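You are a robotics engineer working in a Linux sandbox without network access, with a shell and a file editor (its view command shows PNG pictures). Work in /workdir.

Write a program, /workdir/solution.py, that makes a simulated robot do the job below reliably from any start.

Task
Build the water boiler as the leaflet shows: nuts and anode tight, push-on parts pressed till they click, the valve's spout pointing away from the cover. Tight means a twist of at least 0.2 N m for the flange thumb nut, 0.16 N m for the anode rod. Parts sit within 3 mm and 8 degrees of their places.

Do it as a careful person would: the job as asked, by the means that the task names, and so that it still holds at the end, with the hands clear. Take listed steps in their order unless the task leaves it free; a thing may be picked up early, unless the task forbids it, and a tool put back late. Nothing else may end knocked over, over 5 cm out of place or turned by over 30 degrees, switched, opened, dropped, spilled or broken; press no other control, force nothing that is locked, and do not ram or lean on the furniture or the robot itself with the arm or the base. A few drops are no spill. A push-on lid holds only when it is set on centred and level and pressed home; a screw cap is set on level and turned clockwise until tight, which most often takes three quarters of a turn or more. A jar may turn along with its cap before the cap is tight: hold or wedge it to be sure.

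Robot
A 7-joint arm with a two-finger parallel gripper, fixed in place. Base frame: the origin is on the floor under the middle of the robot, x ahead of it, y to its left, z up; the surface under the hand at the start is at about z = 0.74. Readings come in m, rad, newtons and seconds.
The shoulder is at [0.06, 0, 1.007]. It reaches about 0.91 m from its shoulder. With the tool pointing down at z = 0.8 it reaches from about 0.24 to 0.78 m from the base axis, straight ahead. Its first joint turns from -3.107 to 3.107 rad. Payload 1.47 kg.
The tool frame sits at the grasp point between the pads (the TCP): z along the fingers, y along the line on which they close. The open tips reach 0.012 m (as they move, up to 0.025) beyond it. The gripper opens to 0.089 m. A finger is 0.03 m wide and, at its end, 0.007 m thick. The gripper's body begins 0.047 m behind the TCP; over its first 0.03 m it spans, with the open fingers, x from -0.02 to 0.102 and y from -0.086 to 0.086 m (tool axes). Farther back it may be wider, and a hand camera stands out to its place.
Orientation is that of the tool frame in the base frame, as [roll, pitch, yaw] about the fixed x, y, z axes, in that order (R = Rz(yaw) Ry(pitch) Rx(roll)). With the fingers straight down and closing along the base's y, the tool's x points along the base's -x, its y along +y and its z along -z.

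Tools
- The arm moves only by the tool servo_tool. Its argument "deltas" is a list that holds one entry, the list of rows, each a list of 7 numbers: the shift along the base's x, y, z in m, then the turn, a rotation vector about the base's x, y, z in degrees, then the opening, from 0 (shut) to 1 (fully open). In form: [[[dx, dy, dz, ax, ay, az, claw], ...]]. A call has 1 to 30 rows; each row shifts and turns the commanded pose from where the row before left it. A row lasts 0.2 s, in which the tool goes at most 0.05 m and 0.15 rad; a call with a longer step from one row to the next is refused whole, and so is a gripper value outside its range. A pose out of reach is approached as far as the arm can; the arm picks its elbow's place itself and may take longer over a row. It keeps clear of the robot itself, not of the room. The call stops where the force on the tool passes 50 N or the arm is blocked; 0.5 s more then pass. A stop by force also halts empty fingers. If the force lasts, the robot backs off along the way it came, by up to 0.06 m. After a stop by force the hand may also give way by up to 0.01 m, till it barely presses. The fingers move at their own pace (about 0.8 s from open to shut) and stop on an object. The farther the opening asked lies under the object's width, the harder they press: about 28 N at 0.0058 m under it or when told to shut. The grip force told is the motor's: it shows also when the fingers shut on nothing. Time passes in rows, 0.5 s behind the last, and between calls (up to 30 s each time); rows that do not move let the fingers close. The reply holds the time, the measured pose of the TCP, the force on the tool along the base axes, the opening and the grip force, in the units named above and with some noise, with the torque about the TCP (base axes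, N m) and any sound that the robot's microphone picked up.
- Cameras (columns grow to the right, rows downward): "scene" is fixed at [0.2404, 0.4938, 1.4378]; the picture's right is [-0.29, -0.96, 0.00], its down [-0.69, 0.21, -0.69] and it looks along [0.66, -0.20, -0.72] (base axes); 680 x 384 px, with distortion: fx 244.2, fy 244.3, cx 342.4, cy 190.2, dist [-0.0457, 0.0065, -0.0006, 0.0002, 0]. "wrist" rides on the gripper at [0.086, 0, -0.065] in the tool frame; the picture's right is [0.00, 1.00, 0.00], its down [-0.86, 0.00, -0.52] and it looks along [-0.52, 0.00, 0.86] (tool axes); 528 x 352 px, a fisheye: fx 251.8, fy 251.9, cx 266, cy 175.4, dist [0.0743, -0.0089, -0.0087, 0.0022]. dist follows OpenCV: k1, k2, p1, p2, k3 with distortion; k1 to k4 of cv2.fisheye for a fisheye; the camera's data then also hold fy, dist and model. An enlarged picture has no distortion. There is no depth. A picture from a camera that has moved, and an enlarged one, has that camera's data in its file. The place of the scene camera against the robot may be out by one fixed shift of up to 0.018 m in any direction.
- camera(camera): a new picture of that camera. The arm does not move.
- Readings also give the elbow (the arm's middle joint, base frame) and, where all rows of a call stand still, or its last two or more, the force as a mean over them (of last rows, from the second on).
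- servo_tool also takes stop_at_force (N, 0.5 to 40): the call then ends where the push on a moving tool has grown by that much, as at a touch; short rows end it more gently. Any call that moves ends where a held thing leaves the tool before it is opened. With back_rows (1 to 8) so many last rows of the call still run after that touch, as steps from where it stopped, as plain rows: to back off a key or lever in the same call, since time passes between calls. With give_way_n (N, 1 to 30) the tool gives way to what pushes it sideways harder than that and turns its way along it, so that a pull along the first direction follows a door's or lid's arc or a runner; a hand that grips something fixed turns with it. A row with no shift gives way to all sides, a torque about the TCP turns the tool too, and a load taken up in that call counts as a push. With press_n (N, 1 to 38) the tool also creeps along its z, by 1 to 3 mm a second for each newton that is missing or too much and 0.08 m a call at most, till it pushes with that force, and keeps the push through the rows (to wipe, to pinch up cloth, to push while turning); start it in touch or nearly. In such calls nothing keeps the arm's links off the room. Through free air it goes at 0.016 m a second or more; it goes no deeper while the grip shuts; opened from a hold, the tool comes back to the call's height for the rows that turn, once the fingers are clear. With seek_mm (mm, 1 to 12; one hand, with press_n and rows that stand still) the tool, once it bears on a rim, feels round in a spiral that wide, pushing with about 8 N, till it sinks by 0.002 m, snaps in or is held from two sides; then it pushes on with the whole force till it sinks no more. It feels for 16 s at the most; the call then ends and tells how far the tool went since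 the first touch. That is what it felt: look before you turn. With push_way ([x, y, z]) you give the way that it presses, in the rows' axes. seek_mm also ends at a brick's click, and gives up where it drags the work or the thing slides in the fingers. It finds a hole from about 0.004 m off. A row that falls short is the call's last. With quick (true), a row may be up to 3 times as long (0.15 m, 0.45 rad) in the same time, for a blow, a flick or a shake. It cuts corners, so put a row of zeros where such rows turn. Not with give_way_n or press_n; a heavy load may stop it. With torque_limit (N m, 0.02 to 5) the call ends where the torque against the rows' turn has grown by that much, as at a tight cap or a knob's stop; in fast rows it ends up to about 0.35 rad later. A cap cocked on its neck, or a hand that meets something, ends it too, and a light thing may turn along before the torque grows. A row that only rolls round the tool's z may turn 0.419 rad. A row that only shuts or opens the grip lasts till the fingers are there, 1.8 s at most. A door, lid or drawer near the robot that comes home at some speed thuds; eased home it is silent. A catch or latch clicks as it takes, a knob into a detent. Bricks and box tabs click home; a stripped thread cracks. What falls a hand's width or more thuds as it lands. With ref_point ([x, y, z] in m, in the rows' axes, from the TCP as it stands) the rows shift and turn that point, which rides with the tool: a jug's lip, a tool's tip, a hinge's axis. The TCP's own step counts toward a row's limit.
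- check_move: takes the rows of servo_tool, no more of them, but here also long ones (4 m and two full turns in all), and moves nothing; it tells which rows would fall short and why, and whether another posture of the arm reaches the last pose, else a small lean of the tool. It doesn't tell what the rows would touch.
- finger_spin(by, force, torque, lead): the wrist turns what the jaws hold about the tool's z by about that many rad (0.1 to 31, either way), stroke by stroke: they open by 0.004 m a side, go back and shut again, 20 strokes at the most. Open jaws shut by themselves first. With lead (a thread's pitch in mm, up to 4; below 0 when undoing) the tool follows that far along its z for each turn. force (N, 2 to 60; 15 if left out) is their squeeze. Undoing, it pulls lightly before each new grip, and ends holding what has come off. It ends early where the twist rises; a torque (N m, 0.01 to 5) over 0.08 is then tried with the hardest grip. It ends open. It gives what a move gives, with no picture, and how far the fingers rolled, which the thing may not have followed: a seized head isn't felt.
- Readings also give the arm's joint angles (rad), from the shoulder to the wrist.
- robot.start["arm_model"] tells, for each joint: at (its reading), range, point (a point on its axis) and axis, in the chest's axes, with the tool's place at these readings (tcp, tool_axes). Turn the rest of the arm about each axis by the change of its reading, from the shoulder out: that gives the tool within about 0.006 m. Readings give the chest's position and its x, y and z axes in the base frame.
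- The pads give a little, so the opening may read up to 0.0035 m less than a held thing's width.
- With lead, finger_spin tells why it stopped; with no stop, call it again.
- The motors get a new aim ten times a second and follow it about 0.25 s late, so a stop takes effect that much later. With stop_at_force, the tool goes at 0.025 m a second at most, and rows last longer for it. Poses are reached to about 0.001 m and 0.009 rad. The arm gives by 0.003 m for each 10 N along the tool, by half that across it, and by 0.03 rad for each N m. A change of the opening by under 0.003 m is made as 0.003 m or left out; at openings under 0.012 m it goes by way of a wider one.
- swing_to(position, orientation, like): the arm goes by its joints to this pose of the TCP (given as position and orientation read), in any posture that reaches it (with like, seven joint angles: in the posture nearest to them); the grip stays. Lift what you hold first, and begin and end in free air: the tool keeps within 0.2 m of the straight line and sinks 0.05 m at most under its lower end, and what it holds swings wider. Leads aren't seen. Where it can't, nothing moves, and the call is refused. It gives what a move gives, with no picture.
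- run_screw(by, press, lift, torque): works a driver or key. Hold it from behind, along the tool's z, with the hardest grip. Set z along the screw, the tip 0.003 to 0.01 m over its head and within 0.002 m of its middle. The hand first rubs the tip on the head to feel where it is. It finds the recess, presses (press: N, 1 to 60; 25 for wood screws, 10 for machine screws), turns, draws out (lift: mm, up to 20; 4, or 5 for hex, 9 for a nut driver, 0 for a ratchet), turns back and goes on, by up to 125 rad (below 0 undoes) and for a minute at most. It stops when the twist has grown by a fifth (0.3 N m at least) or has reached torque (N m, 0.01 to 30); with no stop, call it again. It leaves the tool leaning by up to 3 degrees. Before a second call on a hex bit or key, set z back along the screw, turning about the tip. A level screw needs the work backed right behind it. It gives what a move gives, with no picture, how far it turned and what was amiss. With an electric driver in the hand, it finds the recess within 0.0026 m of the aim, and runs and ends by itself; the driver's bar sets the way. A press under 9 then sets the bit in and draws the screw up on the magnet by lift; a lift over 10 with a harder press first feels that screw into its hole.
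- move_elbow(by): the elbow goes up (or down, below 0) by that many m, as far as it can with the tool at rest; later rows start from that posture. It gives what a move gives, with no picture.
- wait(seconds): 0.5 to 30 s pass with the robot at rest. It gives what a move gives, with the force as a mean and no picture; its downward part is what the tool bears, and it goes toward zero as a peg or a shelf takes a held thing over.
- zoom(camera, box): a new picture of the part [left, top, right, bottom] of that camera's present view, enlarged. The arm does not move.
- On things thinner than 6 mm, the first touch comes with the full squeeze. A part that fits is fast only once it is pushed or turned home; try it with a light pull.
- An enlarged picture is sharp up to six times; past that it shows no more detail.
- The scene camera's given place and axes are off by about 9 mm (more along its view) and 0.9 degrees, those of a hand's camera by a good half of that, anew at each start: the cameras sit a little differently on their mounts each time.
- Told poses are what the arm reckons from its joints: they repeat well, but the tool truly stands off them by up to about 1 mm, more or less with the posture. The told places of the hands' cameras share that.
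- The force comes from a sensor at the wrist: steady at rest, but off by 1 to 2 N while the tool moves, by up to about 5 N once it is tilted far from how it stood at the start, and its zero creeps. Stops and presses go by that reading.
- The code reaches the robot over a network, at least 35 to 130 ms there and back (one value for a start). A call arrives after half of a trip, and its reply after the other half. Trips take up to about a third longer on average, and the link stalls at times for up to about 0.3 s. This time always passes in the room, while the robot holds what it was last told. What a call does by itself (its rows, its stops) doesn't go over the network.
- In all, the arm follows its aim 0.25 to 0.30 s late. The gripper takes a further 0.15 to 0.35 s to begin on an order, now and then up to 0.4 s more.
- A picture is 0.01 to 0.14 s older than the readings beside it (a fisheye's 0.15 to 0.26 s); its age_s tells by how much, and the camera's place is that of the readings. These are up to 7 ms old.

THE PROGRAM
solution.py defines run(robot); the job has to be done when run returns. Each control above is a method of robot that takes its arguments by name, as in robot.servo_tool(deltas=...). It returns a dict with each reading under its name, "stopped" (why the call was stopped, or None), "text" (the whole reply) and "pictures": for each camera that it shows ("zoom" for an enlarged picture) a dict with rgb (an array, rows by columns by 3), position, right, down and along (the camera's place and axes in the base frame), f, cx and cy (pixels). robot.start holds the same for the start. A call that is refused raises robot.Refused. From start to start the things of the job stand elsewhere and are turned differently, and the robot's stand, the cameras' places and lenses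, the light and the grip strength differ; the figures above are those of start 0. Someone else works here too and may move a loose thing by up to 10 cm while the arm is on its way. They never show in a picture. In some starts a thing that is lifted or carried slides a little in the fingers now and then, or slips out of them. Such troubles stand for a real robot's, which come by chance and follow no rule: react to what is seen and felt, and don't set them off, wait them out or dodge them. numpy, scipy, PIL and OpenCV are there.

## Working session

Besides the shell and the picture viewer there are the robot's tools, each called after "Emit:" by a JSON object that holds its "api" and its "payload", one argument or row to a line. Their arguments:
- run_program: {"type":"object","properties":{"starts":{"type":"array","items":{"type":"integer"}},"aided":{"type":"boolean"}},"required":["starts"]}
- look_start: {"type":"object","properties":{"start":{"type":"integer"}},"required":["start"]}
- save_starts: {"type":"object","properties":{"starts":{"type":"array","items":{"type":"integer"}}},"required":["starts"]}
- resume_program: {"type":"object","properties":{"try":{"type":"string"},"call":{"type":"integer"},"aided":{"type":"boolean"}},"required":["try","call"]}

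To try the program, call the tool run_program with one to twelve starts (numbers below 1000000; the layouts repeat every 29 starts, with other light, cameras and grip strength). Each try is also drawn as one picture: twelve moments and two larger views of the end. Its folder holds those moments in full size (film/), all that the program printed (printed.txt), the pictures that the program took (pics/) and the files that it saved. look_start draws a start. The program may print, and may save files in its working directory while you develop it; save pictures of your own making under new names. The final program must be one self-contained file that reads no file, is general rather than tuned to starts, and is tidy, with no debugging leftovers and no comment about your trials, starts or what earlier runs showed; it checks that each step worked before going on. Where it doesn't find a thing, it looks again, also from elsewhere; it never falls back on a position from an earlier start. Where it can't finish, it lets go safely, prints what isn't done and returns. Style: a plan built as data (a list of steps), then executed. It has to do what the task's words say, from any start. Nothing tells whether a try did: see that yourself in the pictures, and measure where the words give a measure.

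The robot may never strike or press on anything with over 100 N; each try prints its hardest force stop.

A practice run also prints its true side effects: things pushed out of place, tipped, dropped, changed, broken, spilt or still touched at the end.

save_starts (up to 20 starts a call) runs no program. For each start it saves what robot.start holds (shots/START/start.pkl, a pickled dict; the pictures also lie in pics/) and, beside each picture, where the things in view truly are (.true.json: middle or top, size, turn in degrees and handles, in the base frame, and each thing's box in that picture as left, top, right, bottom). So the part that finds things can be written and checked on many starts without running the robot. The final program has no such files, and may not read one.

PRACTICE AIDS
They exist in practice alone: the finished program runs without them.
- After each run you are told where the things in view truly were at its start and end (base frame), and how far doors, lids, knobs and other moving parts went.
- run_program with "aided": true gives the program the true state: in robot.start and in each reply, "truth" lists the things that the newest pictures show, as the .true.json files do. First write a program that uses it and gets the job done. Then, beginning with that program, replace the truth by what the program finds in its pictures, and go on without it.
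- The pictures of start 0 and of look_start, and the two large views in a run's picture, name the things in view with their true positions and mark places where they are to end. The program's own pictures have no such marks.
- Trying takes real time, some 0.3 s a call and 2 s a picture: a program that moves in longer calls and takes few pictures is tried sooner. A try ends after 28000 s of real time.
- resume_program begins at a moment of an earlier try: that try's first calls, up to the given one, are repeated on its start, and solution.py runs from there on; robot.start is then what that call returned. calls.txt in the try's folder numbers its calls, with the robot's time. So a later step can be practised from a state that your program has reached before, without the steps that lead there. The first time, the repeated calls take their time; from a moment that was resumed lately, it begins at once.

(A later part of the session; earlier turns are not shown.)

```bash
cd /workdir && cat src/75_pilot.py
```

```text
# ---------------------------------------------------------------- moving about and looking

TILE_BOX, TILE_LEAN = [146, 0, 386, 240], 18.5 * DEG
SURVEY = [(0.38, (-50, -14, 22, 58, 94)), (0.6, (100, 75, 50, 25, 0, -25, -50)), (0.76, (-40, -14, 12, 38, 64, 90))]
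CALIBRATION_VIEWS = [(-140, 0, 0.24), (-50, 0, 0.22), (0, 25, 0.27), (50, 0, 0.22), (140, 0, 0.24)]
STUDY_VIEWS = [(-135, 42), (-45, 42), (0, 0), (45, 42), (135, 42)]


class Pilot:
    """Takes the hand and what it holds from place to place, clear of the scene, and looks round."""

    def __init__(self, robot):
        self.arm = Arm(robot)
        self.scene = Scene(self.arm.kinematics.shoulder)
        self.held = self.grip = self.span = None   # the part in the fingers, its pose in the tool frame, its width

    def on_table(self, radius, angle):
        return np.r_[self.scene.shoulder[:2], TABLE_Z] + radius * level(angle)

    def polar(self, point):
        way = point[:2] - self.scene.shoulder[:2]
        return norm(way), heading(way)

    def route(self, goal, joints, bulge, relief):
        """Poses on the way to the goal and their cost. A held part is kept low, and well over the table."""
        arm, hand = self.arm, hand_at(max(self.arm.width, self.arm.opening))
        cargo = apply(self.grip, self.held.shape.skin) if self.held else hand.tips
        body, stride = np.vstack([hand.fingers[::5], hand.rest, cargo]), 0.02 if self.held else 0.035
        # a part that is stood up on the way may sag in the fingers
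        clearance = 0.014 + 0.4 * self.held.shape.reach * is_toppled(self.held.kind, self.held.pose) if self.held else 0.025
        rough = np.array([apply(arm.kinematics.forward(q)[0], body[::40]) for q in np.linspace(arm.joints, joints, 9)])
        shares = np.linspace(0, 1, 2 + int(norm(np.diff(rough, axis=0)).sum(0).max() / stride))
        postures = arm.joints + np.outer(shares, joints - arm.joints)
        poses = np.array([arm.aim] + [arm.kinematics.forward(posture)[0] for posture in postures[1:]])
        clouds = [np.vstack([apply(pose, body), arm.kinematics.forearm(q)]) - pose[:3, 3] for pose, q in zip(poses, postures)]
        asides = [bulge * np.sin(np.pi * share) * level(self.polar(pose[:3, 3])[1]) for pose, share in zip(poses, shares)]
        lowest = np.where(bool(self.held) & (shares % 1 > 0), 0, poses[:, 2, 3])
        slopes = np.maximum(np.abs(np.subtract.outer(*[np.arange(len(shares))] * 2)) - 1, 0) * 1.2 * stride
        for _ in range(3):
            poses[:, :3, 3] += asides
            heights = [max(pose[2, 3] + clearance - relief.room(cloud + pose[:3, 3], 20).min(),
                           TABLE_Z + 0.045 - cloud[:, 2].min()) for pose, cloud in zip(poses, clouds)]
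            poses[:, 2, 3] = (np.maximum(heights, lowest) - slopes).max(1)
            asides = np.array([arm.kinematics.overreach(pose) for pose in poses])
            if norm(asides).max() < 0.008:
                break
        else:
            return poses, np.inf
        poses[:, :3, 3] += asides
        places = poses[:, :2, 3]
        risk = (np.maximum(0.15 - self.scene.inland[tuple(cell_of(places).T)], 0)
                + np.maximum(norm(places - self.scene.shoulder[:2]) - 0.6, 0)).mean() if self.held else 0
        return poses, poses[:, 2, 3].mean() + 0.4 * abs(bulge) + risk

    def travel(self, goal):
        """Goes straight up as far as needed, over what is in the way, and straight down to the goal."""
        arm, joints, relief = self.arm, self.arm.kinematics.solve(goal, 0), self.scene.relief(self.held)
        if joints is None:
            raise Trouble("a pose is out of reach")
        poses, cost = min((self.route(goal, joints, bulge, relief) for bulge in (0, -0.1, 0.1, -0.2)), key=lambda route: route[1])
        if cost > 1.45:
            raise Trouble("no free way was found")
        for leg in ([poses[0]], poses[1:], [goal]):
            if len(leg) > 1 or norm(leg[0] - arm.aim).max() > MM:
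                self.glide(*leg, step=0.03 if self.held else 0.045, rest=0)
            if len(leg) > 1:
                arm.raise_elbow()

    def glide(self, *poses, **options):
        """A move through free air, which has to end at its goal with the held part still there."""
        arm = self.arm
        for _ in range(4):
            done = arm.move(*poses, **options)
            self.check_hold()
            if done:
                return
            if arm.stopped and "left the tool" not in arm.stopped:
                break
            arm.raise_elbow()
            poses = poses[np.argmin([norm(pose - arm.pose).sum() for pose in poses]):]
        raise Trouble(f"the arm did not get where it was going ({arm.stopped})")

    def rise(self, height):
        self.glide(shift(z=height) @ self.arm.aim, step=0.015)

    def check_hold(self):
        arm, thing = self.arm, self.held
        if thing and arm.reply["finger_force"] < (0.8 if thing.kind == "gasket" else 6):
            thing.pose = standing_at(*apply(arm.pose @ self.grip, thing.shape.middle)[:2]) @ resting(thing.shape, RESTS[thing.kind][0])
            thing.trust, self.held = 0.0, None
            raise Trouble(f"the {thing.kind} is not in the fingers")

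    def view_from_above(self, point, height=0.36, farthest=0.76, aside=(0, 0, 0)):
        """A picture of the table round a point, or None if the camera cannot get there."""
        arm, relief, (radius, angle) = self.arm, self.scene.relief(), self.polar(point)
        arm.opening = FULL_OPENING
        for outward, yaw in itertools.product((0, 0.07, -0.07, -0.15), (0, 60, -60, 120, -120)):
            eye = self.on_table(np.clip(radius, 0.3, farthest) + outward, angle) + height * UP + aside
            attitude = turn(*swing_onto(-UP, self.on_table(radius, angle) - eye)) @ hand_down(angle + yaw * DEG, TILE_LEAN)
            tool = shift(*eye) @ attitude @ shift(*-arm.mount[:3, 3])
            joints = arm.kinematics.solve(tool)
            if joints is not None and joints[1] > -0.8 and relief.room(apply(tool, hand_at(FULL_OPENING).rest), 20).min() > 0.02:
                self.travel(tool)
                if np.abs(joints - arm.joints).max() > 0.2:
                    arm.swing(tool, joints)
                arm.rows([STILL])
                return arm.enlarge(TILE_BOX)
        return None

    def sweep(self, turned=0.0, **options):
        """Pictures of all of the table that is in reach."""
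        points = [self.on_table(radius, angle * DEG + turned) for radius, angles in SURVEY for angle in angles]
        points = [p for p in points if self.scene.area[tuple(cell_of(ball(p, 0.1)).T)].any()]
        return [picture for picture in (self.view_from_above(p, 0.42, **options) for p in points) if picture]

    def calibrate(self, pictures):
        """Finds the tank roughly, looks at it from all sides and learns from that where the camera sits."""
        arm, scene, view = self.arm, self.scene, TopView(pictures)
        scene.set_table(table_outline(view))
        for thing in (scene.tank, *scene.of_kind("leaflet")):
            guesses = view.guesses(thing, UPRIGHT, scene.area, 3)
            fits = [fit_shape([max(pictures, key=lambda p: p.sees(apply(pose, thing.shape.skin[::9])).sum())],
                              thing.shape, pose, (14, 14, 8, 0, 0, 4)) + (score,) for score, pose in guesses]
            if fits:
                thing.pose = max(fits, key=lambda fit: fit[1] * fit[2])[0]
                thing.pose[2, 3] = TABLE_Z
                view.explain(thing.shape, thing.pose)
        if scene.tank.pose is None:
            raise Trouble("the tank was not seen")
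        centre, relief, views = apply(scene.tank.pose, 0.11 * UP), scene.relief(), []
        for yaw, lean, far in CALIBRATION_VIEWS:
            tool = shift(*centre) @ hand_down(self.polar(centre)[1] + yaw * DEG, lean * DEG) @ shift(*-apply(arm.mount, [0, -0.2 * far, far]))
            if arm.kinematics.solve(tool) is not None and relief.room(apply(tool, hand_at(FULL_OPENING).rest), 30).min() > 0.02:
                self.travel(tool)
                arm.rows([STILL])
                views.append(arm.enlarge([116, 0, 416, 300]))
        mount, pose, trust = fit_mount(views, scene.tank.shape, scene.tank.pose, arm.told_mount) if len(views) > 2 else (None, None, 0)
        if trust < 0.55:
            raise Trouble("the tank could not be measured")
        arm.mount, scene.tank.pose, scene.tank.trust = mount, pose, trust

    def survey(self, turned=0.0):
        """Finds the table and all that stands on it."""
        pictures = self.sweep(turned, farthest=0.6)
        self.arm.tint = self.arm.tint + table_tint(pictures)
        for picture in pictures:
            picture.tint = np.float32(self.arm.tint)
        self.calibrate(pictures)
        for picture in pictures:
            picture.remount(self.arm.mount)
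        self.scene.set_table(table_outline(TopView(pictures)))
        self.scene.search(pictures)
        self.scene.search(pictures, {"rack"}, FAINT)
        (element,), (stand,) = self.scene.of_kind("element"), self.scene.of_kind("stand")
        if element.trust and not stand.trust:
            stand.pose, stand.trust = standing_at(*element.pose[:2, 3], yaw=heading(element.pose[:3, 0])), FAIR

    def view_closely(self, thing, yaw, slope):
        """A picture of a thing from about this side and this far from straight above (both in degrees), or None."""
        arm, relief, sights = self.arm, self.scene.relief(), self.scene.relief(thing)
        arm.opening = FULL_OPENING
        for share, turned, far in itertools.product((1, 0.55), (0, 25, -25) if slope else (0, 60, -60, 120, -120), (1, 1.3, 1.7)):
            side = self.polar(thing.middle)[1] + (yaw + turned) * DEG
            eye = thing.middle + far * (0.15 + 2 * thing.shape.reach) * unit(UP + np.tan(share * slope * DEG) * level(side))
            tool = shift(*eye) @ hand_down(side, 0 if slope else TILE_LEAN) @ shift(*-arm.mount[:3, 3])
            joints, hand = arm.kinematics.solve(tool), hand_at(FULL_OPENING)
            if (joints is not None and relief.room(apply(tool, np.vstack([hand.tips, hand.rest])), 20).min() > 0.025
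                    and not sights.hides(thing.middle + 0.5 * thing.shape.reach * UP, eye)):
                self.travel(tool)
                arm.rows([STILL])
                return arm.look(ball(thing.middle, thing.shape.reach + 0.05))
        return None

    def study(self, thing, *seeds):
        """Looks from all sides at where a thing seems to be and works out how it lies; returns whether it is there."""
        scene = self.scene
        pictures = [picture for picture in (self.view_closely(thing, *view) for view in STUDY_VIEWS) if picture]
        thing.trust = 0.0
        if pictures:
            others, relief = scene.solids(thing), Relief(scene.ground, scene.solids(thing))
            pose, trust = find_pose(scene.surprises(pictures, thing), thing.shape, [thing.pose, *seeds], others, relief)
            if thing.kind in RINGS and pose[:3, 2] @ (UP - level(self.polar(thing.middle)[1]) / 2) < 0:
                pose = end_over_end(thing.shape, pose)
            if trust > FAIR:
                thing.pose, thing.trust, thing.disturbed = pose, trust, False
        return thing.trust > 0

    def glimpses(self, thing):
        """Lists of pictures that may show a thing: of where it was last seen, of round about, and of all the table."""
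        if thing.pose is not None:
            last = thing.middle
            ways = [level(self.polar(last)[1] + angle * DEG) for angle in (45, 135, 225, 315)]
            views = [(last, 0)] + [(last + 0.06 * way, 0.08 * way) for way in ways] + [(last + 0.22 * way, 0) for way in ways]
            yield from ([picture] for picture in (self.view_from_above(point, aside=aside) for point, aside in views) if picture)
        yield self.sweep(12 * DEG)

    def locate(self, thing, patience=None):
        """Finds out, in so many glimpses at most, where a thing is now and how it lies; returns whether it was found."""
        scene, last = self.scene, thing.pose
        scene.mirages = []
        for pictures in itertools.islice(self.glimpses(thing), patience):
            scene.refresh(pictures)
            for _ in range(2 + len(pictures) // 4):
                if not thing.trust and thing.kind in PARTS:
                    scene.suspect(pictures, thing)
                if not thing.trust:
                    break
                if not thing.is_doubtful or self.study(thing):
                    return True
                scene.mirages.append(thing.middle)
                scene.search(pictures)
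        thing.pose, thing.trust = last, 0.0
        return False
```

```bash
cd /workdir && head -c 29000 src/80_build.py
```

```text
# ---------------------------------------------------------------- taking and setting down

SQUEEZE, GASKET_SQUEEZE = 0.008, 0.015
SQUEEZED_GASKET = Shape(tube("black", 21.65, 28.9, 0, 12, np.diag([1, 0.775, 1, 1]), (0.6, 1.9)))
EASY = 7   # the cost above which a part is rather moved first than taken as it lies
DROPS = (0, 0.004, 0.008, 0.012, 0.018)   # a small part that is turned over has to be let go above the table


def lying_poses(thing):
    """The ways to lay a thing on its side that are nearest to how it lies now."""
    slopes = [slope for slope, _ in RESTS[thing.kind] if 45 < slope < 100]
    slope, roll = min(slopes, key=lambda s: abs(s * DEG - tilt(thing.pose))), heading(thing.pose[2, :2] * [-1, 1]) / DEG
    rolls = (roll, 90 * round(roll / 90)) if abs(thing.pose[2, 2]) < 0.95 else (90, -90, 180, 0)
    poses = [resting(thing.shape, (slope, roll)) for roll in rolls]
    return [pose for pose in poses if pose[2, 3] < min(p[2, 3] for p in poses) + 3 * MM]


class Handler(Pilot):
    """Takes things, watches how they sit in the fingers, and moves them about on the table."""

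    def take(self, thing, grasp):
        arm, scene = self.arm, self.scene
        thing.misses.append(thing.pose @ inverse(grasp.grip))
        thing.disturbed, arm.opening = True, grasp.opening
        self.travel(shift(z=APPROACH) @ thing.pose @ inverse(grasp.grip))
        arm.weigh()
        picture = arm.look(ball(thing.middle, 1.1 * thing.shape.reach + 0.008))
        if picture.sees(thing.skin[::7], scene.solids(thing)).mean() > 0.4:
            seen, trust = measure([picture], thing, thing.pose, scene.solids(thing), 4)
            if trust < 0.35:
                thing.trust = 0.0
                raise Trouble(f"the {thing.kind} is no longer where it was")
            pads = apply(inverse(grasp.grip), 0.018 * UP)
            slide = (apply(seen, pads) - apply(thing.pose, pads)) * [1, 1, 0]
            thing.pose = shift(*slide) @ turn_about(apply(thing.pose, pads), turn_between(thing.pose, seen) * UP) @ thing.pose
        tool = thing.pose @ inverse(grasp.grip)
        self.glide(shift(z=0.045) @ tool, rest=0)
        if not arm.move(tool, step=0.005, stop_at_force=7) and arm.pose[2, 3] - tool[2, 3] > 2 * MM:
            raise Trouble(f"the fingers met something on the way to the {thing.kind}")
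        arm.fingers(grasp.width - (GASKET_SQUEEZE if thing.kind == "gasket" else SQUEEZE))
        arm.rows([STILL])
        if arm.reply["finger_force"] < 0.8 or (thing.kind != "gasket" and abs(arm.width + MM - grasp.width) > 3.5 * MM):
            arm.fingers(max(grasp.opening, arm.width + RELEASE_GAP))
            raise Trouble(f"the fingers did not close on the {thing.kind} as they should")
        self.held, self.grip, self.span = thing, inverse(arm.pose) @ thing.pose, grasp.width
        self.grip[1, 3] = grasp.grip[1, 3]
        if not arm.move(shift(z=0.01) @ arm.aim, step=0.005, rest=0, stop_at_force=10):
            self.check_hold()
            if "force" in (arm.stopped or ""):
                self.release()
                raise Trouble(f"the {thing.kind} is stuck")
        thing.misses.pop()

    def held_solid(self):
        """The held part's shape and its pose in the tool frame."""
        if self.held.kind == "gasket" and self.span > 0.03:
            return SQUEEZED_GASKET, self.grip @ turn(z=heading(self.grip[1, :3]) - np.pi / 2)
        return self.held.shape, self.grip

    def look_at_held(self, *also):
        """Sees how the part sits in the fingers, as it may have slid or swung; the picture holds other points too."""
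        arm, (shape, grip) = self.arm, self.held_solid()
        arm.weigh()
        self.check_hold()
        picture = arm.look(np.vstack([apply(arm.pose @ grip, ball(shape.middle, shape.reach + 0.008)), *also]))
        seen = fit_held(picture, shape, picture.tool @ grip, self.scene.solids(self.held), self.scene.inland > 0)
        self.grip = inverse(picture.tool) @ seen @ inverse(grip) @ self.grip
        return picture

    def release(self):
        arm, thing = self.arm, self.held
        arm.relax()
        thing.pose, self.held = arm.pose @ self.grip, None
        arm.fingers(self.span + RELEASE_GAP)

    def leave(self, thing):
        """Rises till the fingers are clear of a thing."""
        tips = apply(self.arm.pose, hand_at(self.arm.opening).tips)
        self.rise(max(0.04, thing.skin[:, 2].max() + 0.012 - tips[:, 2].min()))

    def lower(self, depth, force=5):
        """Goes down by up to depth, till something is touched."""
        self.arm.move(shift(z=-depth) @ self.arm.aim, step=0.005, rest=0, free=False, stop_at_force=force)
        self.check_hold()

    def set_down(self, target):
        thing = self.held
        self.travel(shift(z=0.025) @ target @ inverse(self.grip))
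        self.look_at_held()
        tool = shift(z=0.01) @ target @ inverse(self.grip)
        if np.isfinite(self.scene.relief(thing).crowding(tool, self.span + RELEASE_GAP)) and self.arm.kinematics.solve(tool) is not None:
            self.glide(tool, rest=0)
        self.lower(min(0.04, apply(self.arm.pose, hand_at(self.span).tips)[:, 2].min() - TABLE_Z - MM), 4)
        self.release()
        thing.pose = shift(z=TABLE_Z - apply(target, thing.shape.skin)[:, 2].min()) @ target
        self.leave(thing)

    def resting_places(self, thing):
        """Lists of poses on the table to which a thing might be moved, the most useful first."""
        spots, spins = self.scene.free_spots(thing), np.arange(0, 360, 30) * DEG
        if thing.kind not in PEGS and tilt(thing.pose) < 125 * DEG:
            for drop, spot in itertools.product(DROPS, spots[:4]):
                yield [standing_at(*spot, TABLE_Z + drop, yaw) for yaw in spins]
            if tilt(thing.pose) < 20 * DEG:
                return
        judge = GraspPlanner(self.arm, self.scene.relief(thing), thing, [])
        for drop, lying in itertools.product(DROPS, lying_poses(thing)):
            from_head = inverse(shift(*apply(lying, head_of(thing.kind).high * UP) + 0.03 * UP) @ hand_down(np.pi, 50 * DEG)) @ lying
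            poses = [[standing_at(*spot, TABLE_Z + drop, yaw) @ lying for yaw in spins] for spot in spots]
            costs = np.array([[judge.cost_at(pose, from_head, 0.05) + 0.1 * k for pose in row] for k, row in enumerate(poses)])
            for row in sorted(range(len(spots)), key=lambda row: costs[row].min()):
                yield [poses[row][k] for k in np.argsort(costs[row]) if costs[row, k] <= costs[row].min() + 0.7]
        as_it_lies = shift(*-thing.middle[:2], -thing.skin[:, 2].min()) @ thing.pose
        for drop, spot in itertools.product(DROPS, spots[:4]):
            yield [standing_at(*spot, TABLE_Z + drop, yaw) @ as_it_lies for yaw in spins]

    def restage(self, thing):
        """Moves a thing to a free spot where it is easier to take; returns False if it cannot be taken."""
        relief = self.scene.relief(thing)
        if GraspPlanner(self.arm, relief, thing, [thing.pose], (-60, 60)).best():
            for targets in self.resting_places(thing):
                grasp = GraspPlanner(self.arm, relief, thing, targets).best()
                if grasp:
                    self.take(thing, grasp)
                    self.set_down(grasp.target)
                    return True
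        return False

    def draw_out(self, thing):
        """Slides a thing that cannot be gripped into the open, under the shut fingers; returns whether there is a way."""
        arm, relief, tips = self.arm, self.scene.relief(thing), hand_at(0).tips
        judge, skin = GraspPlanner(arm, relief, thing, []), thing.skin
        top, goal = summit(skin), np.r_[self.scene.free_spots(thing)[0], TABLE_Z]
        ways = sorted((0.05 * level(angle * DEG) for angle in range(0, 360, 20)), key=lambda way: 5 * norm(top + way - goal) + sum(
            (relief.room(skin + share * way, margin) < -3 * MM).mean() * weight for share in (0.3, 1) for margin, weight in ((2, 9), (20, 1))))
        leans = [0 * UP] + [lean * DEG * level(angle * DEG) for lean in (15, 30, 45) for angle in range(0, 360, 45)]
        tools = [shift(*top) @ turn(*lean) @ hand_down(yaw * DEG) for lean in leans for yaw in range(0, 360, 20)]
        tools = [shift(*top + summit(-apply(tool, tips))) @ tool for tool in tools]
        for way, tool in itertools.product(ways[:4], tools):
            if all(np.isfinite(judge.cost_at(shift(*share * way) @ tool, np.eye(4), 0)) for share in (0, 0.5, 1)):
                thing.disturbed, arm.opening = True, 0.0
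                self.travel(shift(z=0.02) @ tool)
                arm.weigh()
                self.lower(0.026, 2)
                arm.relax()
                arm.rows([np.r_[way / 12, 0, 0, 0]] * 12, press_n=3, push_way=[0, 0, -1], stop_at_force=10)
                arm.lose_aim()
                self.rise(0.04)
                return True
        return False

    def put_aside(self):
        """Sets the held part down on the table in any way that its grip allows."""
        thing, relief = self.held, self.scene.relief(self.held)
        for targets in [*self.resting_places(thing), [thing.pose]]:
            raised = [shift(z=0.003) @ target for target in targets]
            cost, target = GraspPlanner(self.arm, relief, thing, raised).best_target(self.grip, self.span)
            if np.isfinite(cost):
                return self.set_down(shift(z=-0.003) @ target)
        raise Trouble(f"no place was found for the {thing.kind}")

    def back_off(self):
        """Rises a little; at a slant if the arm stands so near the robot's body that it cannot go straight up."""
        arm, sideways = self.arm, turn_about(self.scene.shoulder, -3 * DEG * UP)
        outward = shift(*0.02 * level(self.polar(arm.pose[:3, 3])[1]))
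        for aside in (np.eye(4), sideways, outward, inverse(sideways)):
            arm.move(aside @ shift(z=0.04) @ arm.aim, step=0.01, stop_at_force=15)
            if "robot's body" not in arm.reply["text"]:
                return

    def recover(self):
        """Gets the hand clear and empty after a trouble."""
        for _ in range(3):
            try:
                self.back_off()
                self.check_hold()
                return self.held and self.put_aside()
            except Trouble as trouble:
                print(f"While getting clear: {trouble}.")
        if self.held:
            self.arm.move(shift(z=-0.3) @ self.arm.aim, step=0.01, free=False, stop_at_force=5)
            self.release()
            self.arm.move(shift(z=0.06) @ self.arm.aim)


# ---------------------------------------------------------------- building

ATTEMPTS, SAME_TROUBLES = 10, 5
HARDEST_PRESS = 45


class Builder(Handler):
    """Carries out the steps of the plan."""

    def planner(self, step, thing):
        targets = [self.scene.tank.pose @ step.pose(step.loose, 2 * np.pi * k / step.turns) for k in range(step.turns)]
        slant = (-50 if step.part in PEGS else -20, 20)
        return GraspPlanner(self.arm, self.scene.relief(thing), thing, targets, slant, (step.entry + HOVER - step.loose) * MM)

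    def fetch(self, step, thing):
        """Takes the part in a way that it can be put in its place; returns its pose there."""
        scene, moved_away, restaged = self.scene, [thing], 0
        while True:
            if not self.locate(thing):
                self.uncover(thing)
            grasp = self.planner(step, thing).best()
            if (grasp.cost > EASY and not restaged if grasp else restaged < 4) and self.restage(thing):
                restaged += 1
            elif grasp:
                self.take(thing, grasp)
                return grasp.target
            else:
                gaps = {t: t.shape.distance(t.pose, thing.skin).min() - (t.skin[:, 2].max() - TABLE_Z) / 2
                        for t in scene.things if t.trust and t.kind in PARTS and t not in moved_away}
                in_the_way = (t for t in sorted(gaps, key=gaps.get) if gaps[t] < 0.035)
                moved_away.append(next((t for t in in_the_way if self.locate(t) and self.restage(t)), None))
                if not moved_away[-1] and (moved_away.count(None) > 2 or not self.locate(thing) or not self.draw_out(thing)):
                    raise Trouble(f"no way was found to take the {step.part}")

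    def uncover(self, thing):
        """Looks for a missing part under the larger ones, beginning with those that seem to lie oddly."""
        larger = [t for t in self.scene.things if t.trust and t.kind in PARTS and t.shape.reach > thing.shape.reach]
        for other in sorted(larger, key=lambda t: t.trust + t.disturbed)[:3]:
            last, spot = thing.pose, other.middle
            if self.locate(other) and self.restage(other):
                thing.pose, thing.trust = standing_at(*spot[:2]), 0.0
                if self.locate(thing, 1):
                    return
                thing.pose = last
        raise Trouble(f"the {thing.kind} was not found")

    def clear_round_tank(self, step):
        """Moves the parts that the hand could no longer get at once this step is done."""
        scene, tank = self.scene, self.scene.tank
        coming = SHAPES[step.part], tank.pose @ step.pose(step.home)
        for thing in scene.things:
            if thing.trust and thing.kind in PARTS - {step.part} and norm(thing.middle[:2] - coming[1][:2, 3]) < 0.2:
                relief = Relief(scene.ground, [coming, *scene.solids(thing, lost=True)])
                if not GraspPlanner(self.arm, relief, thing, [thing.pose], (-30, 30)).best() and self.locate(thing):
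                    self.restage(thing)

    def look_at_tank(self, step, others):
        """The tank's pose as seen from where the hand is; the scene follows if it has been pushed a little."""
        tank, mouth = self.scene.tank, step.pose(step.entry)[:3, 3]
        picture = self.arm.look(ball(apply(tank.pose, mouth * [1, 1, 0] + 0.11 * UP), 0.11))
        fits = [fit_shape([picture], tank.shape, tank.pose, play, None, others, mouth)
                for play in ((2, 2, 1, 0.1, 0.1, 0.3), (9, 9, 1, 0.1, 0.1, 3))]
        pose, share = fits[fits[1][1] > fits[0][1] + 0.05]
        if share < 0.4:
            tank.trust = 0.0
            raise Trouble("the tank is no longer where it was")
        if norm(apply(pose, tank.shape.skin) - tank.skin).max() > 3.5 * MM:
            tank.pose = standing_at(*pose[:2, 3], tank.pose[2, 3], heading(pose[:3, 0]))
        return pose

    def sight(self, step):
        """Measures the held part and what takes it in one picture; returns the tank's pose to go by."""
        tank = self.scene.tank
        picture = self.look_at_held(ball((tank.pose @ step.pose(step.entry - 10))[:3, 3], 0.04))
        shape, grip = self.held_solid()
        others = [(shape, picture.tool @ grip)]
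        pose = self.look_at_tank(step, others)
        socket = [s for s in tank.shape.solids if norm(s.place[:2, 3] / MM - step.place) < 1]
        others.append((Shape(*[s for s in tank.shape.solids if s not in socket]), pose))
        return fit_shape([picture], Shape(*socket), pose, (0.8, 0.8, 0, 0, 0, 0), picture.camera, others)[0]

    def insert(self, step, target):
        """Lowers the held part into its place, feeling for the way where it catches; returns whether it is all in.

        A ring that catches once it is captive is not pushed on, as that would cock it; let go, it slides down.
        """
        arm, tank = self.arm, self.scene.tank.pose

        def tool(height):
            return tank @ step.pose(height, yaw) @ inverse(self.grip)

        def foot():
            return (inverse(tank) @ arm.pose @ self.grip)[2, 3] / MM

        yaw = self.turn_on_tank(step, target)
        for _ in range(4):
            self.travel(tool(step.entry + HOVER))
            grip, tank = self.grip, self.sight(step)
            if norm(turn_between(grip, self.grip)) > 7 * DEG:
                cost, target = self.planner(step, self.held).best_target(self.grip, self.span)
                if not np.isfinite(cost):
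                    raise Trouble(f"the {step.part} has swung in the fingers")
                yaw = self.turn_on_tank(step, target)
                continue
            self.glide(tool(step.entry + 12), tool(step.entry + 4), step=0.01)
            seeks = 0
            while seeks < 3:
                before = foot()
                self.lower((before - step.home + 4) * MM)
                if step.has_entered(foot()) or foot() < step.captive and (step.part in RINGS or foot() > before - 1.5):
                    return step.has_entered(foot())
                if foot() > before - 1.5:
                    arm.rows([STILL] * 10, press_n=8, seek_mm=3, push_way=[0, 0, -1])
                    self.check_hold()
                    seeks += 1 if foot() < before - 2 else 2
                arm.relax()
            self.rise((step.entry + HOVER - foot()) * MM)
        raise Trouble(f"the {step.part} did not go into its place")

    def turn_on_tank(self, step, pose):
        """The allowed turn of a part about its axis that is nearest to its pose."""
        pitch = 2 * np.pi / step.turns
        return pitch * round(heading((inverse(self.scene.tank.pose) @ pose)[:3, 0]) / pitch)

    def has_clicked(self):
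        """A part that is jolted may pop loose and snap in again; that is not the click of the new one."""
        heard = self.arm.heard
        return heard.count("snap") + heard.count("click") > heard.count("pop")

    def press(self):
        """Presses straight down, harder and harder, till the part clicks or slides in the fingers."""
        arm, start, aside = self.arm, self.arm.pose[2, 3], np.zeros(2)
        for _ in range(20):
            if self.has_clicked() or arm.push[2] > HARDEST_PRESS or start - arm.pose[2, 3] > (4 if self.held else 12) * MM:
                break
            yielding = (arm.push * GIVE)[:2]
            arm.nudge(np.r_[yielding, -np.clip((HARDEST_PRESS - arm.push[2]) / 5, 1.3, 2.5) * MM])
            aside = np.zeros(2) if arm.stopped else aside + yielding
        arm.nudge(np.r_[-aside, max(arm.push[2], 0) * GIVE[2]])
        arm.relax()

    def come_over(self, thing, height, opening):
        """Brings the tool over a part in its place; returns its pose with the tips that high over the part's foot."""
        arm, relief = self.arm, self.scene.relief(thing)
        tips, outward = apply(thing.pose, height * UP), self.polar(thing.middle)[1]
        tools = [shift(*tips) @ hand_down(outward + yaw * DEG) @ shift(z=-tip_depth(opening)) for yaw in range(-150, 151, 15)]
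        tools.sort(key=lambda tool: min(relief.crowding(tool, opening), 9) + 0.3 * norm(turn_between(arm.pose, tool)))
        tool = next((tool for tool in tools if arm.kinematics.solve(shift(z=0.04) @ tool) is not None), None)
        if tool is None:
            raise Trouble(f"the {thing.kind} is out of reach")
        arm.fingers(opening)
        self.travel(shift(z=0.04) @ tool)
        arm.weigh()
        return tool

    def looks_home(self, step, thing):
        """Looks from where the hand is whether a part sits as it should in the end."""
        tank, home = self.scene.tank, step.pose(step.home, self.turn_on_tank(step, thing.pose))
        self.arm.fingers(max(self.arm.opening, 0.05))
        seat = self.look_at_tank(step, [(thing.shape, thing.pose)])
        picture, others = self.arm.look(ball(thing.middle, thing.shape.reach + 0.025)), [(tank.shape, seat)]
        thing.pose, axes = seat @ home, turn(z=heading(thing.middle - picture.eye))
        pose, share = fit_shape([picture], thing.shape, thing.pose, (0.02, 1, 5, 2, 2, 4), axes, others)
        trust = trust_from(share, colour_match([picture], thing.shape, pose, others))
        return trust > 0.3 and abs(pose[2, 3] - thing.pose[2, 3]) < 3 * MM and tilt(pose) < 6 * DEG

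    def height_on_place(self, step, thing):
        """Studies a part that was last seen near its place; returns how high it sits there, or infinity if it does not."""
        tank = self.scene.tank

        def foot():
            return (inverse(tank.pose) @ thing.pose)[:3, 3] / MM

        if thing.pose is None or norm(foot()[:2] - step.place) > 20:
            return np.inf
        yaw = self.turn_on_tank(step, thing.pose)
        thing.pose, *seeds = (tank.pose @ step.pose(height, yaw) for height in (step.captive, step.entry, step.loose, step.home))
        is_on = self.study(thing, *seeds) and norm(foot()[:2] - step.place) < 6 and tilt(thing.pose) < 8 * DEG
        return foot()[2] if is_on else np.inf

    def spout_error(self, step, thing):
        """Looks from above by how much the valve on its pipe is turned from where it should point."""
        picture = self.view_closely(thing, 0, 0)
        if not picture:
            raise Trouble("the valve cannot be seen from above")
        pose = self.look_at_tank(step, [(thing.shape, thing.pose)]) @ step.pose(step.loose)
        pose = fit_shape([picture], Shape(*thing.shape.solids[:2]), pose, (1, 1, 3, 0, 0, 0))[0]
        error = spout_turn(picture, pose)
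        thing.pose = pose @ turn(z=error)
        return error

    def align(self, step, thing):
        """Turns the valve by its cap till the spout points away from the cover."""
        arm, cap = self.arm, head_of(thing.kind)
        for _ in range(3):
            error = self.spout_error(step, thing)
            if abs(error) < 2.5 * DEG:
                return
            arm.move(self.come_over(thing, cap.high - 0.01, 2 * cap.radius + 0.012), step=0.005, stop_at_force=7)
            arm.fingers(2 * cap.radius - SQUEEZE)
            arm.move(arm.aim @ turn(z=error), free=False, torque_limit=0.3)
            arm.fingers(2 * cap.radius + RELEASE_GAP)
            self.leave(thing)

    def screw(self, step, thing):
        """Tightens in half turns about the middle of the wrist's range; near its ends the elbow is forced aside."""
        arm, head = self.arm, head_of(thing.kind)
        opening = 2 * head.radius + 0.012
        arm.move(self.come_over(thing, head.high - 0.009, opening), step=0.005, stop_at_force=7)
        for _ in range(round(2 * (step.loose - step.home) / step.pitch) + 10):
            arm.rows([np.r_[0, 0, 0, 0, 0, (arm.joints[6] / DEG + 90) / 12]] * 12)
            arm.call("finger_spin", by=3.1, lead=step.pitch, torque=step.torque)
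            is_off, is_tight = arm.width < 2 * head.radius - 3 * MM, "rose to the torque" in (arm.stopped or "")
            arm.lose_aim()
            arm.fingers(opening)
            if is_off:
                raise Trouble(f"the {step.part} is not on its thread")
            if is_tight:
                return
        raise Trouble(f"the {step.part} did not get tight")

    def press_home(self, step, thing):
        height, opening = PRESS_SPOTS.get(thing.kind, (2 * thing.shape.middle[2], 0.0))
        self.come_over(thing, height, opening)
        self.lower(0.05)
        self.press()
        if not self.has_clicked():
            raise Trouble(f"the {step.part} did not click")

    def put_on(self, step, thing):
        """Takes a part to its place and lets it go there, pressing it home first where the grip is fit for that."""
        if step.part == "cover":
            self.clear_round_tank(step)
        target = self.fetch(step, thing)
        self.arm.heard = ""
        entered = self.insert(step, target)
        if entered and step.fastening == "click" and not step.has_spout and tilt(self.arm.pose) > 155 * DEG:
            self.press()
        self.release()
        self.leave(thing)
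        if not entered and not step.has_entered(self.height_on_place(step, thing)):
            raise Trouble(f"the {step.part} is caught on its way")

    def attempt(self, step, thing, afresh):
        """One go at a step. A part that is on its place already is left there, unless it is to be put on afresh."""
        scene = self.scene
        if not scene.tank.trust and not self.locate(scene.tank):
            raise Trouble("the tank was not found")
        if not step.has_entered(self.height_on_place(step, thing)) or afresh:
            self.put_on(step, thing)
        if step.has_spout:
            self.align(step, thing)
        if step.fastening == "screw":
            self.screw(step, thing)
            self.leave(thing)
        elif step.fastening == "click" and not self.has_clicked():
            self.press_home(step, thing)
            self.leave(thing)
        if not self.looks_home(step, thing) and self.height_on_place(step, thing) > step.home + 3.5:
            self.arm.heard = ""
            raise Trouble(f"the {step.part} does not sit as it should")
        if step.has_spout and abs(self.spout_error(step, thing)) > 6 * DEG:
            raise Trouble("the spout does not point away from the cover")
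        scene.things.remove(thing)
        scene.tank.shape = scene.tank.shape.joined(thing.shape, step.pose(step.home, self.turn_on_tank(step, thing.pose)))

    def persist(self, name, action):
        """Repeats an action till it goes through, or till the troubles get too many; returns whether it went through."""
        troubles = []
        while len(troubles) < ATTEMPTS and all(troubles.count(trouble) < SAME_TROUBLES for trouble in troubles):
            try:
                action(len(troubles))
                return True
            except Exception as trouble:
                print(f"{name}: {trouble}.")
                troubles.append(str(trouble))
                self.recover()
        return False

    def build(self, step):
        thing = max(self.scene.of_kind(step.part), key=lambda t: t.trust)
        return self.persist(step.part, lambda count: self.attempt(step, thing, afresh=count % 3 == 2))


def run(robot):
    builder, steps = Builder(robot), list(PLAN)
    if builder.persist("survey", lambda count: builder.survey(count * 7 * DEG)):
        while steps and builder.build(steps[0]):
            print(f"The {steps.pop(0).part} is in place.")
    builder.back_off()
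    print("Not done: " + ", ".join(step.part for step in steps) if steps else "The boiler is built.")
```

```bash
cd /workdir && tail -c +29001 src/80_build.py; ls runs/032_start199 runs/032_start199/film; ./lg.sh 032 199 "^=== knob" "\[1341\]" | tail -24
```

```text
runs/032_start199:
calls.txt
film
film.png
log.txt
pics
printed.txt
rec.pkl
solution.py

runs/032_start199/film:
00_0s.png
01_70s.png
02_147s.png
03_302s.png
04_477s.png
05_822s.png
06_1024s.png
07_1410s.png
08_1745s.png
09_2400s.png
10_2803s.png
11_3113s.png
=== knob [1260] t 2501.1 cpu 200
 STUDY[1283] knob views 5 trust 0.98 at [0.051 0.649 0.747] tilt 180 
 take[1283] knob at [0.051 0.649 0.747] tilt 180 lean 60 -30 roll -0.0 cost 9.4 w 34.2 50.2 grip [-3.2 0. 19.5] 
 fit[1287] take knob d [ 1.3 0.2 -1.3] [0. 0. 0.] 0.81
 held w 0.0341 27.2 f [-2.1 0.5 -2.2] q [ 1.83 0.65 -0.12 1.94 -2.13 0.61 2.65]
 fit[1297] fit_held knob d [ 1.3 -0.1 -0. ] [0.1 0.2 2.4] 0.68
 -> held d [0.6 1. 0.2] [0.1 0.2 2.4]
 release[1299] foot [ 81.6 -347.5 17.3] tilt 89.9 f [-1.6 -0.7 0.5] 
 STUDY[1325] knob views 5 trust 0.87 at [0.117 0.564 0.757] tilt 88 
 take[1325] knob at [0.117 0.564 0.757] tilt 88 lean -30 58 roll -0.0 cost 6.2 w 34.2 50.2 grip [-18.7 0. 27.7] 
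 fit[1328] take knob d [ 1.4 0.1 -0.3] [-1.1 -1.8 0.2] 0.82
 held w 0.0332 27.4 f [-1.5 -0.2 -2.3] q [ 1.43 0.86 0.33 1.37 -0.67 1.37 -0.62]
 fit[1338] fit_held knob d [-0.3 1. -0.5] [-0.8 0.2 -0.3] 0.69
 -> held d [-0.4 0.9 -1.2] [-0.8 0.2 0. ]
 [1340] sv {'stop_at_force': 4} f [-2.1, 0.1, -2.0] w 0.0332 27.2 | the forearm leant on something, up to 19 N / heard: pop / stops so far: 1 / stopped in row 3: the arm was blocked
 foot [ 79.6 -337.3 3. ]
 release[1340] foot [ 79.6 -337.3 3. ] tilt 0.2 f [-2.1 0.1 -2. ] 
 [1341] sv {} f [-2.2, 0.0, -1.8] w 0.0437 0.1 | stops so far: 1 
```

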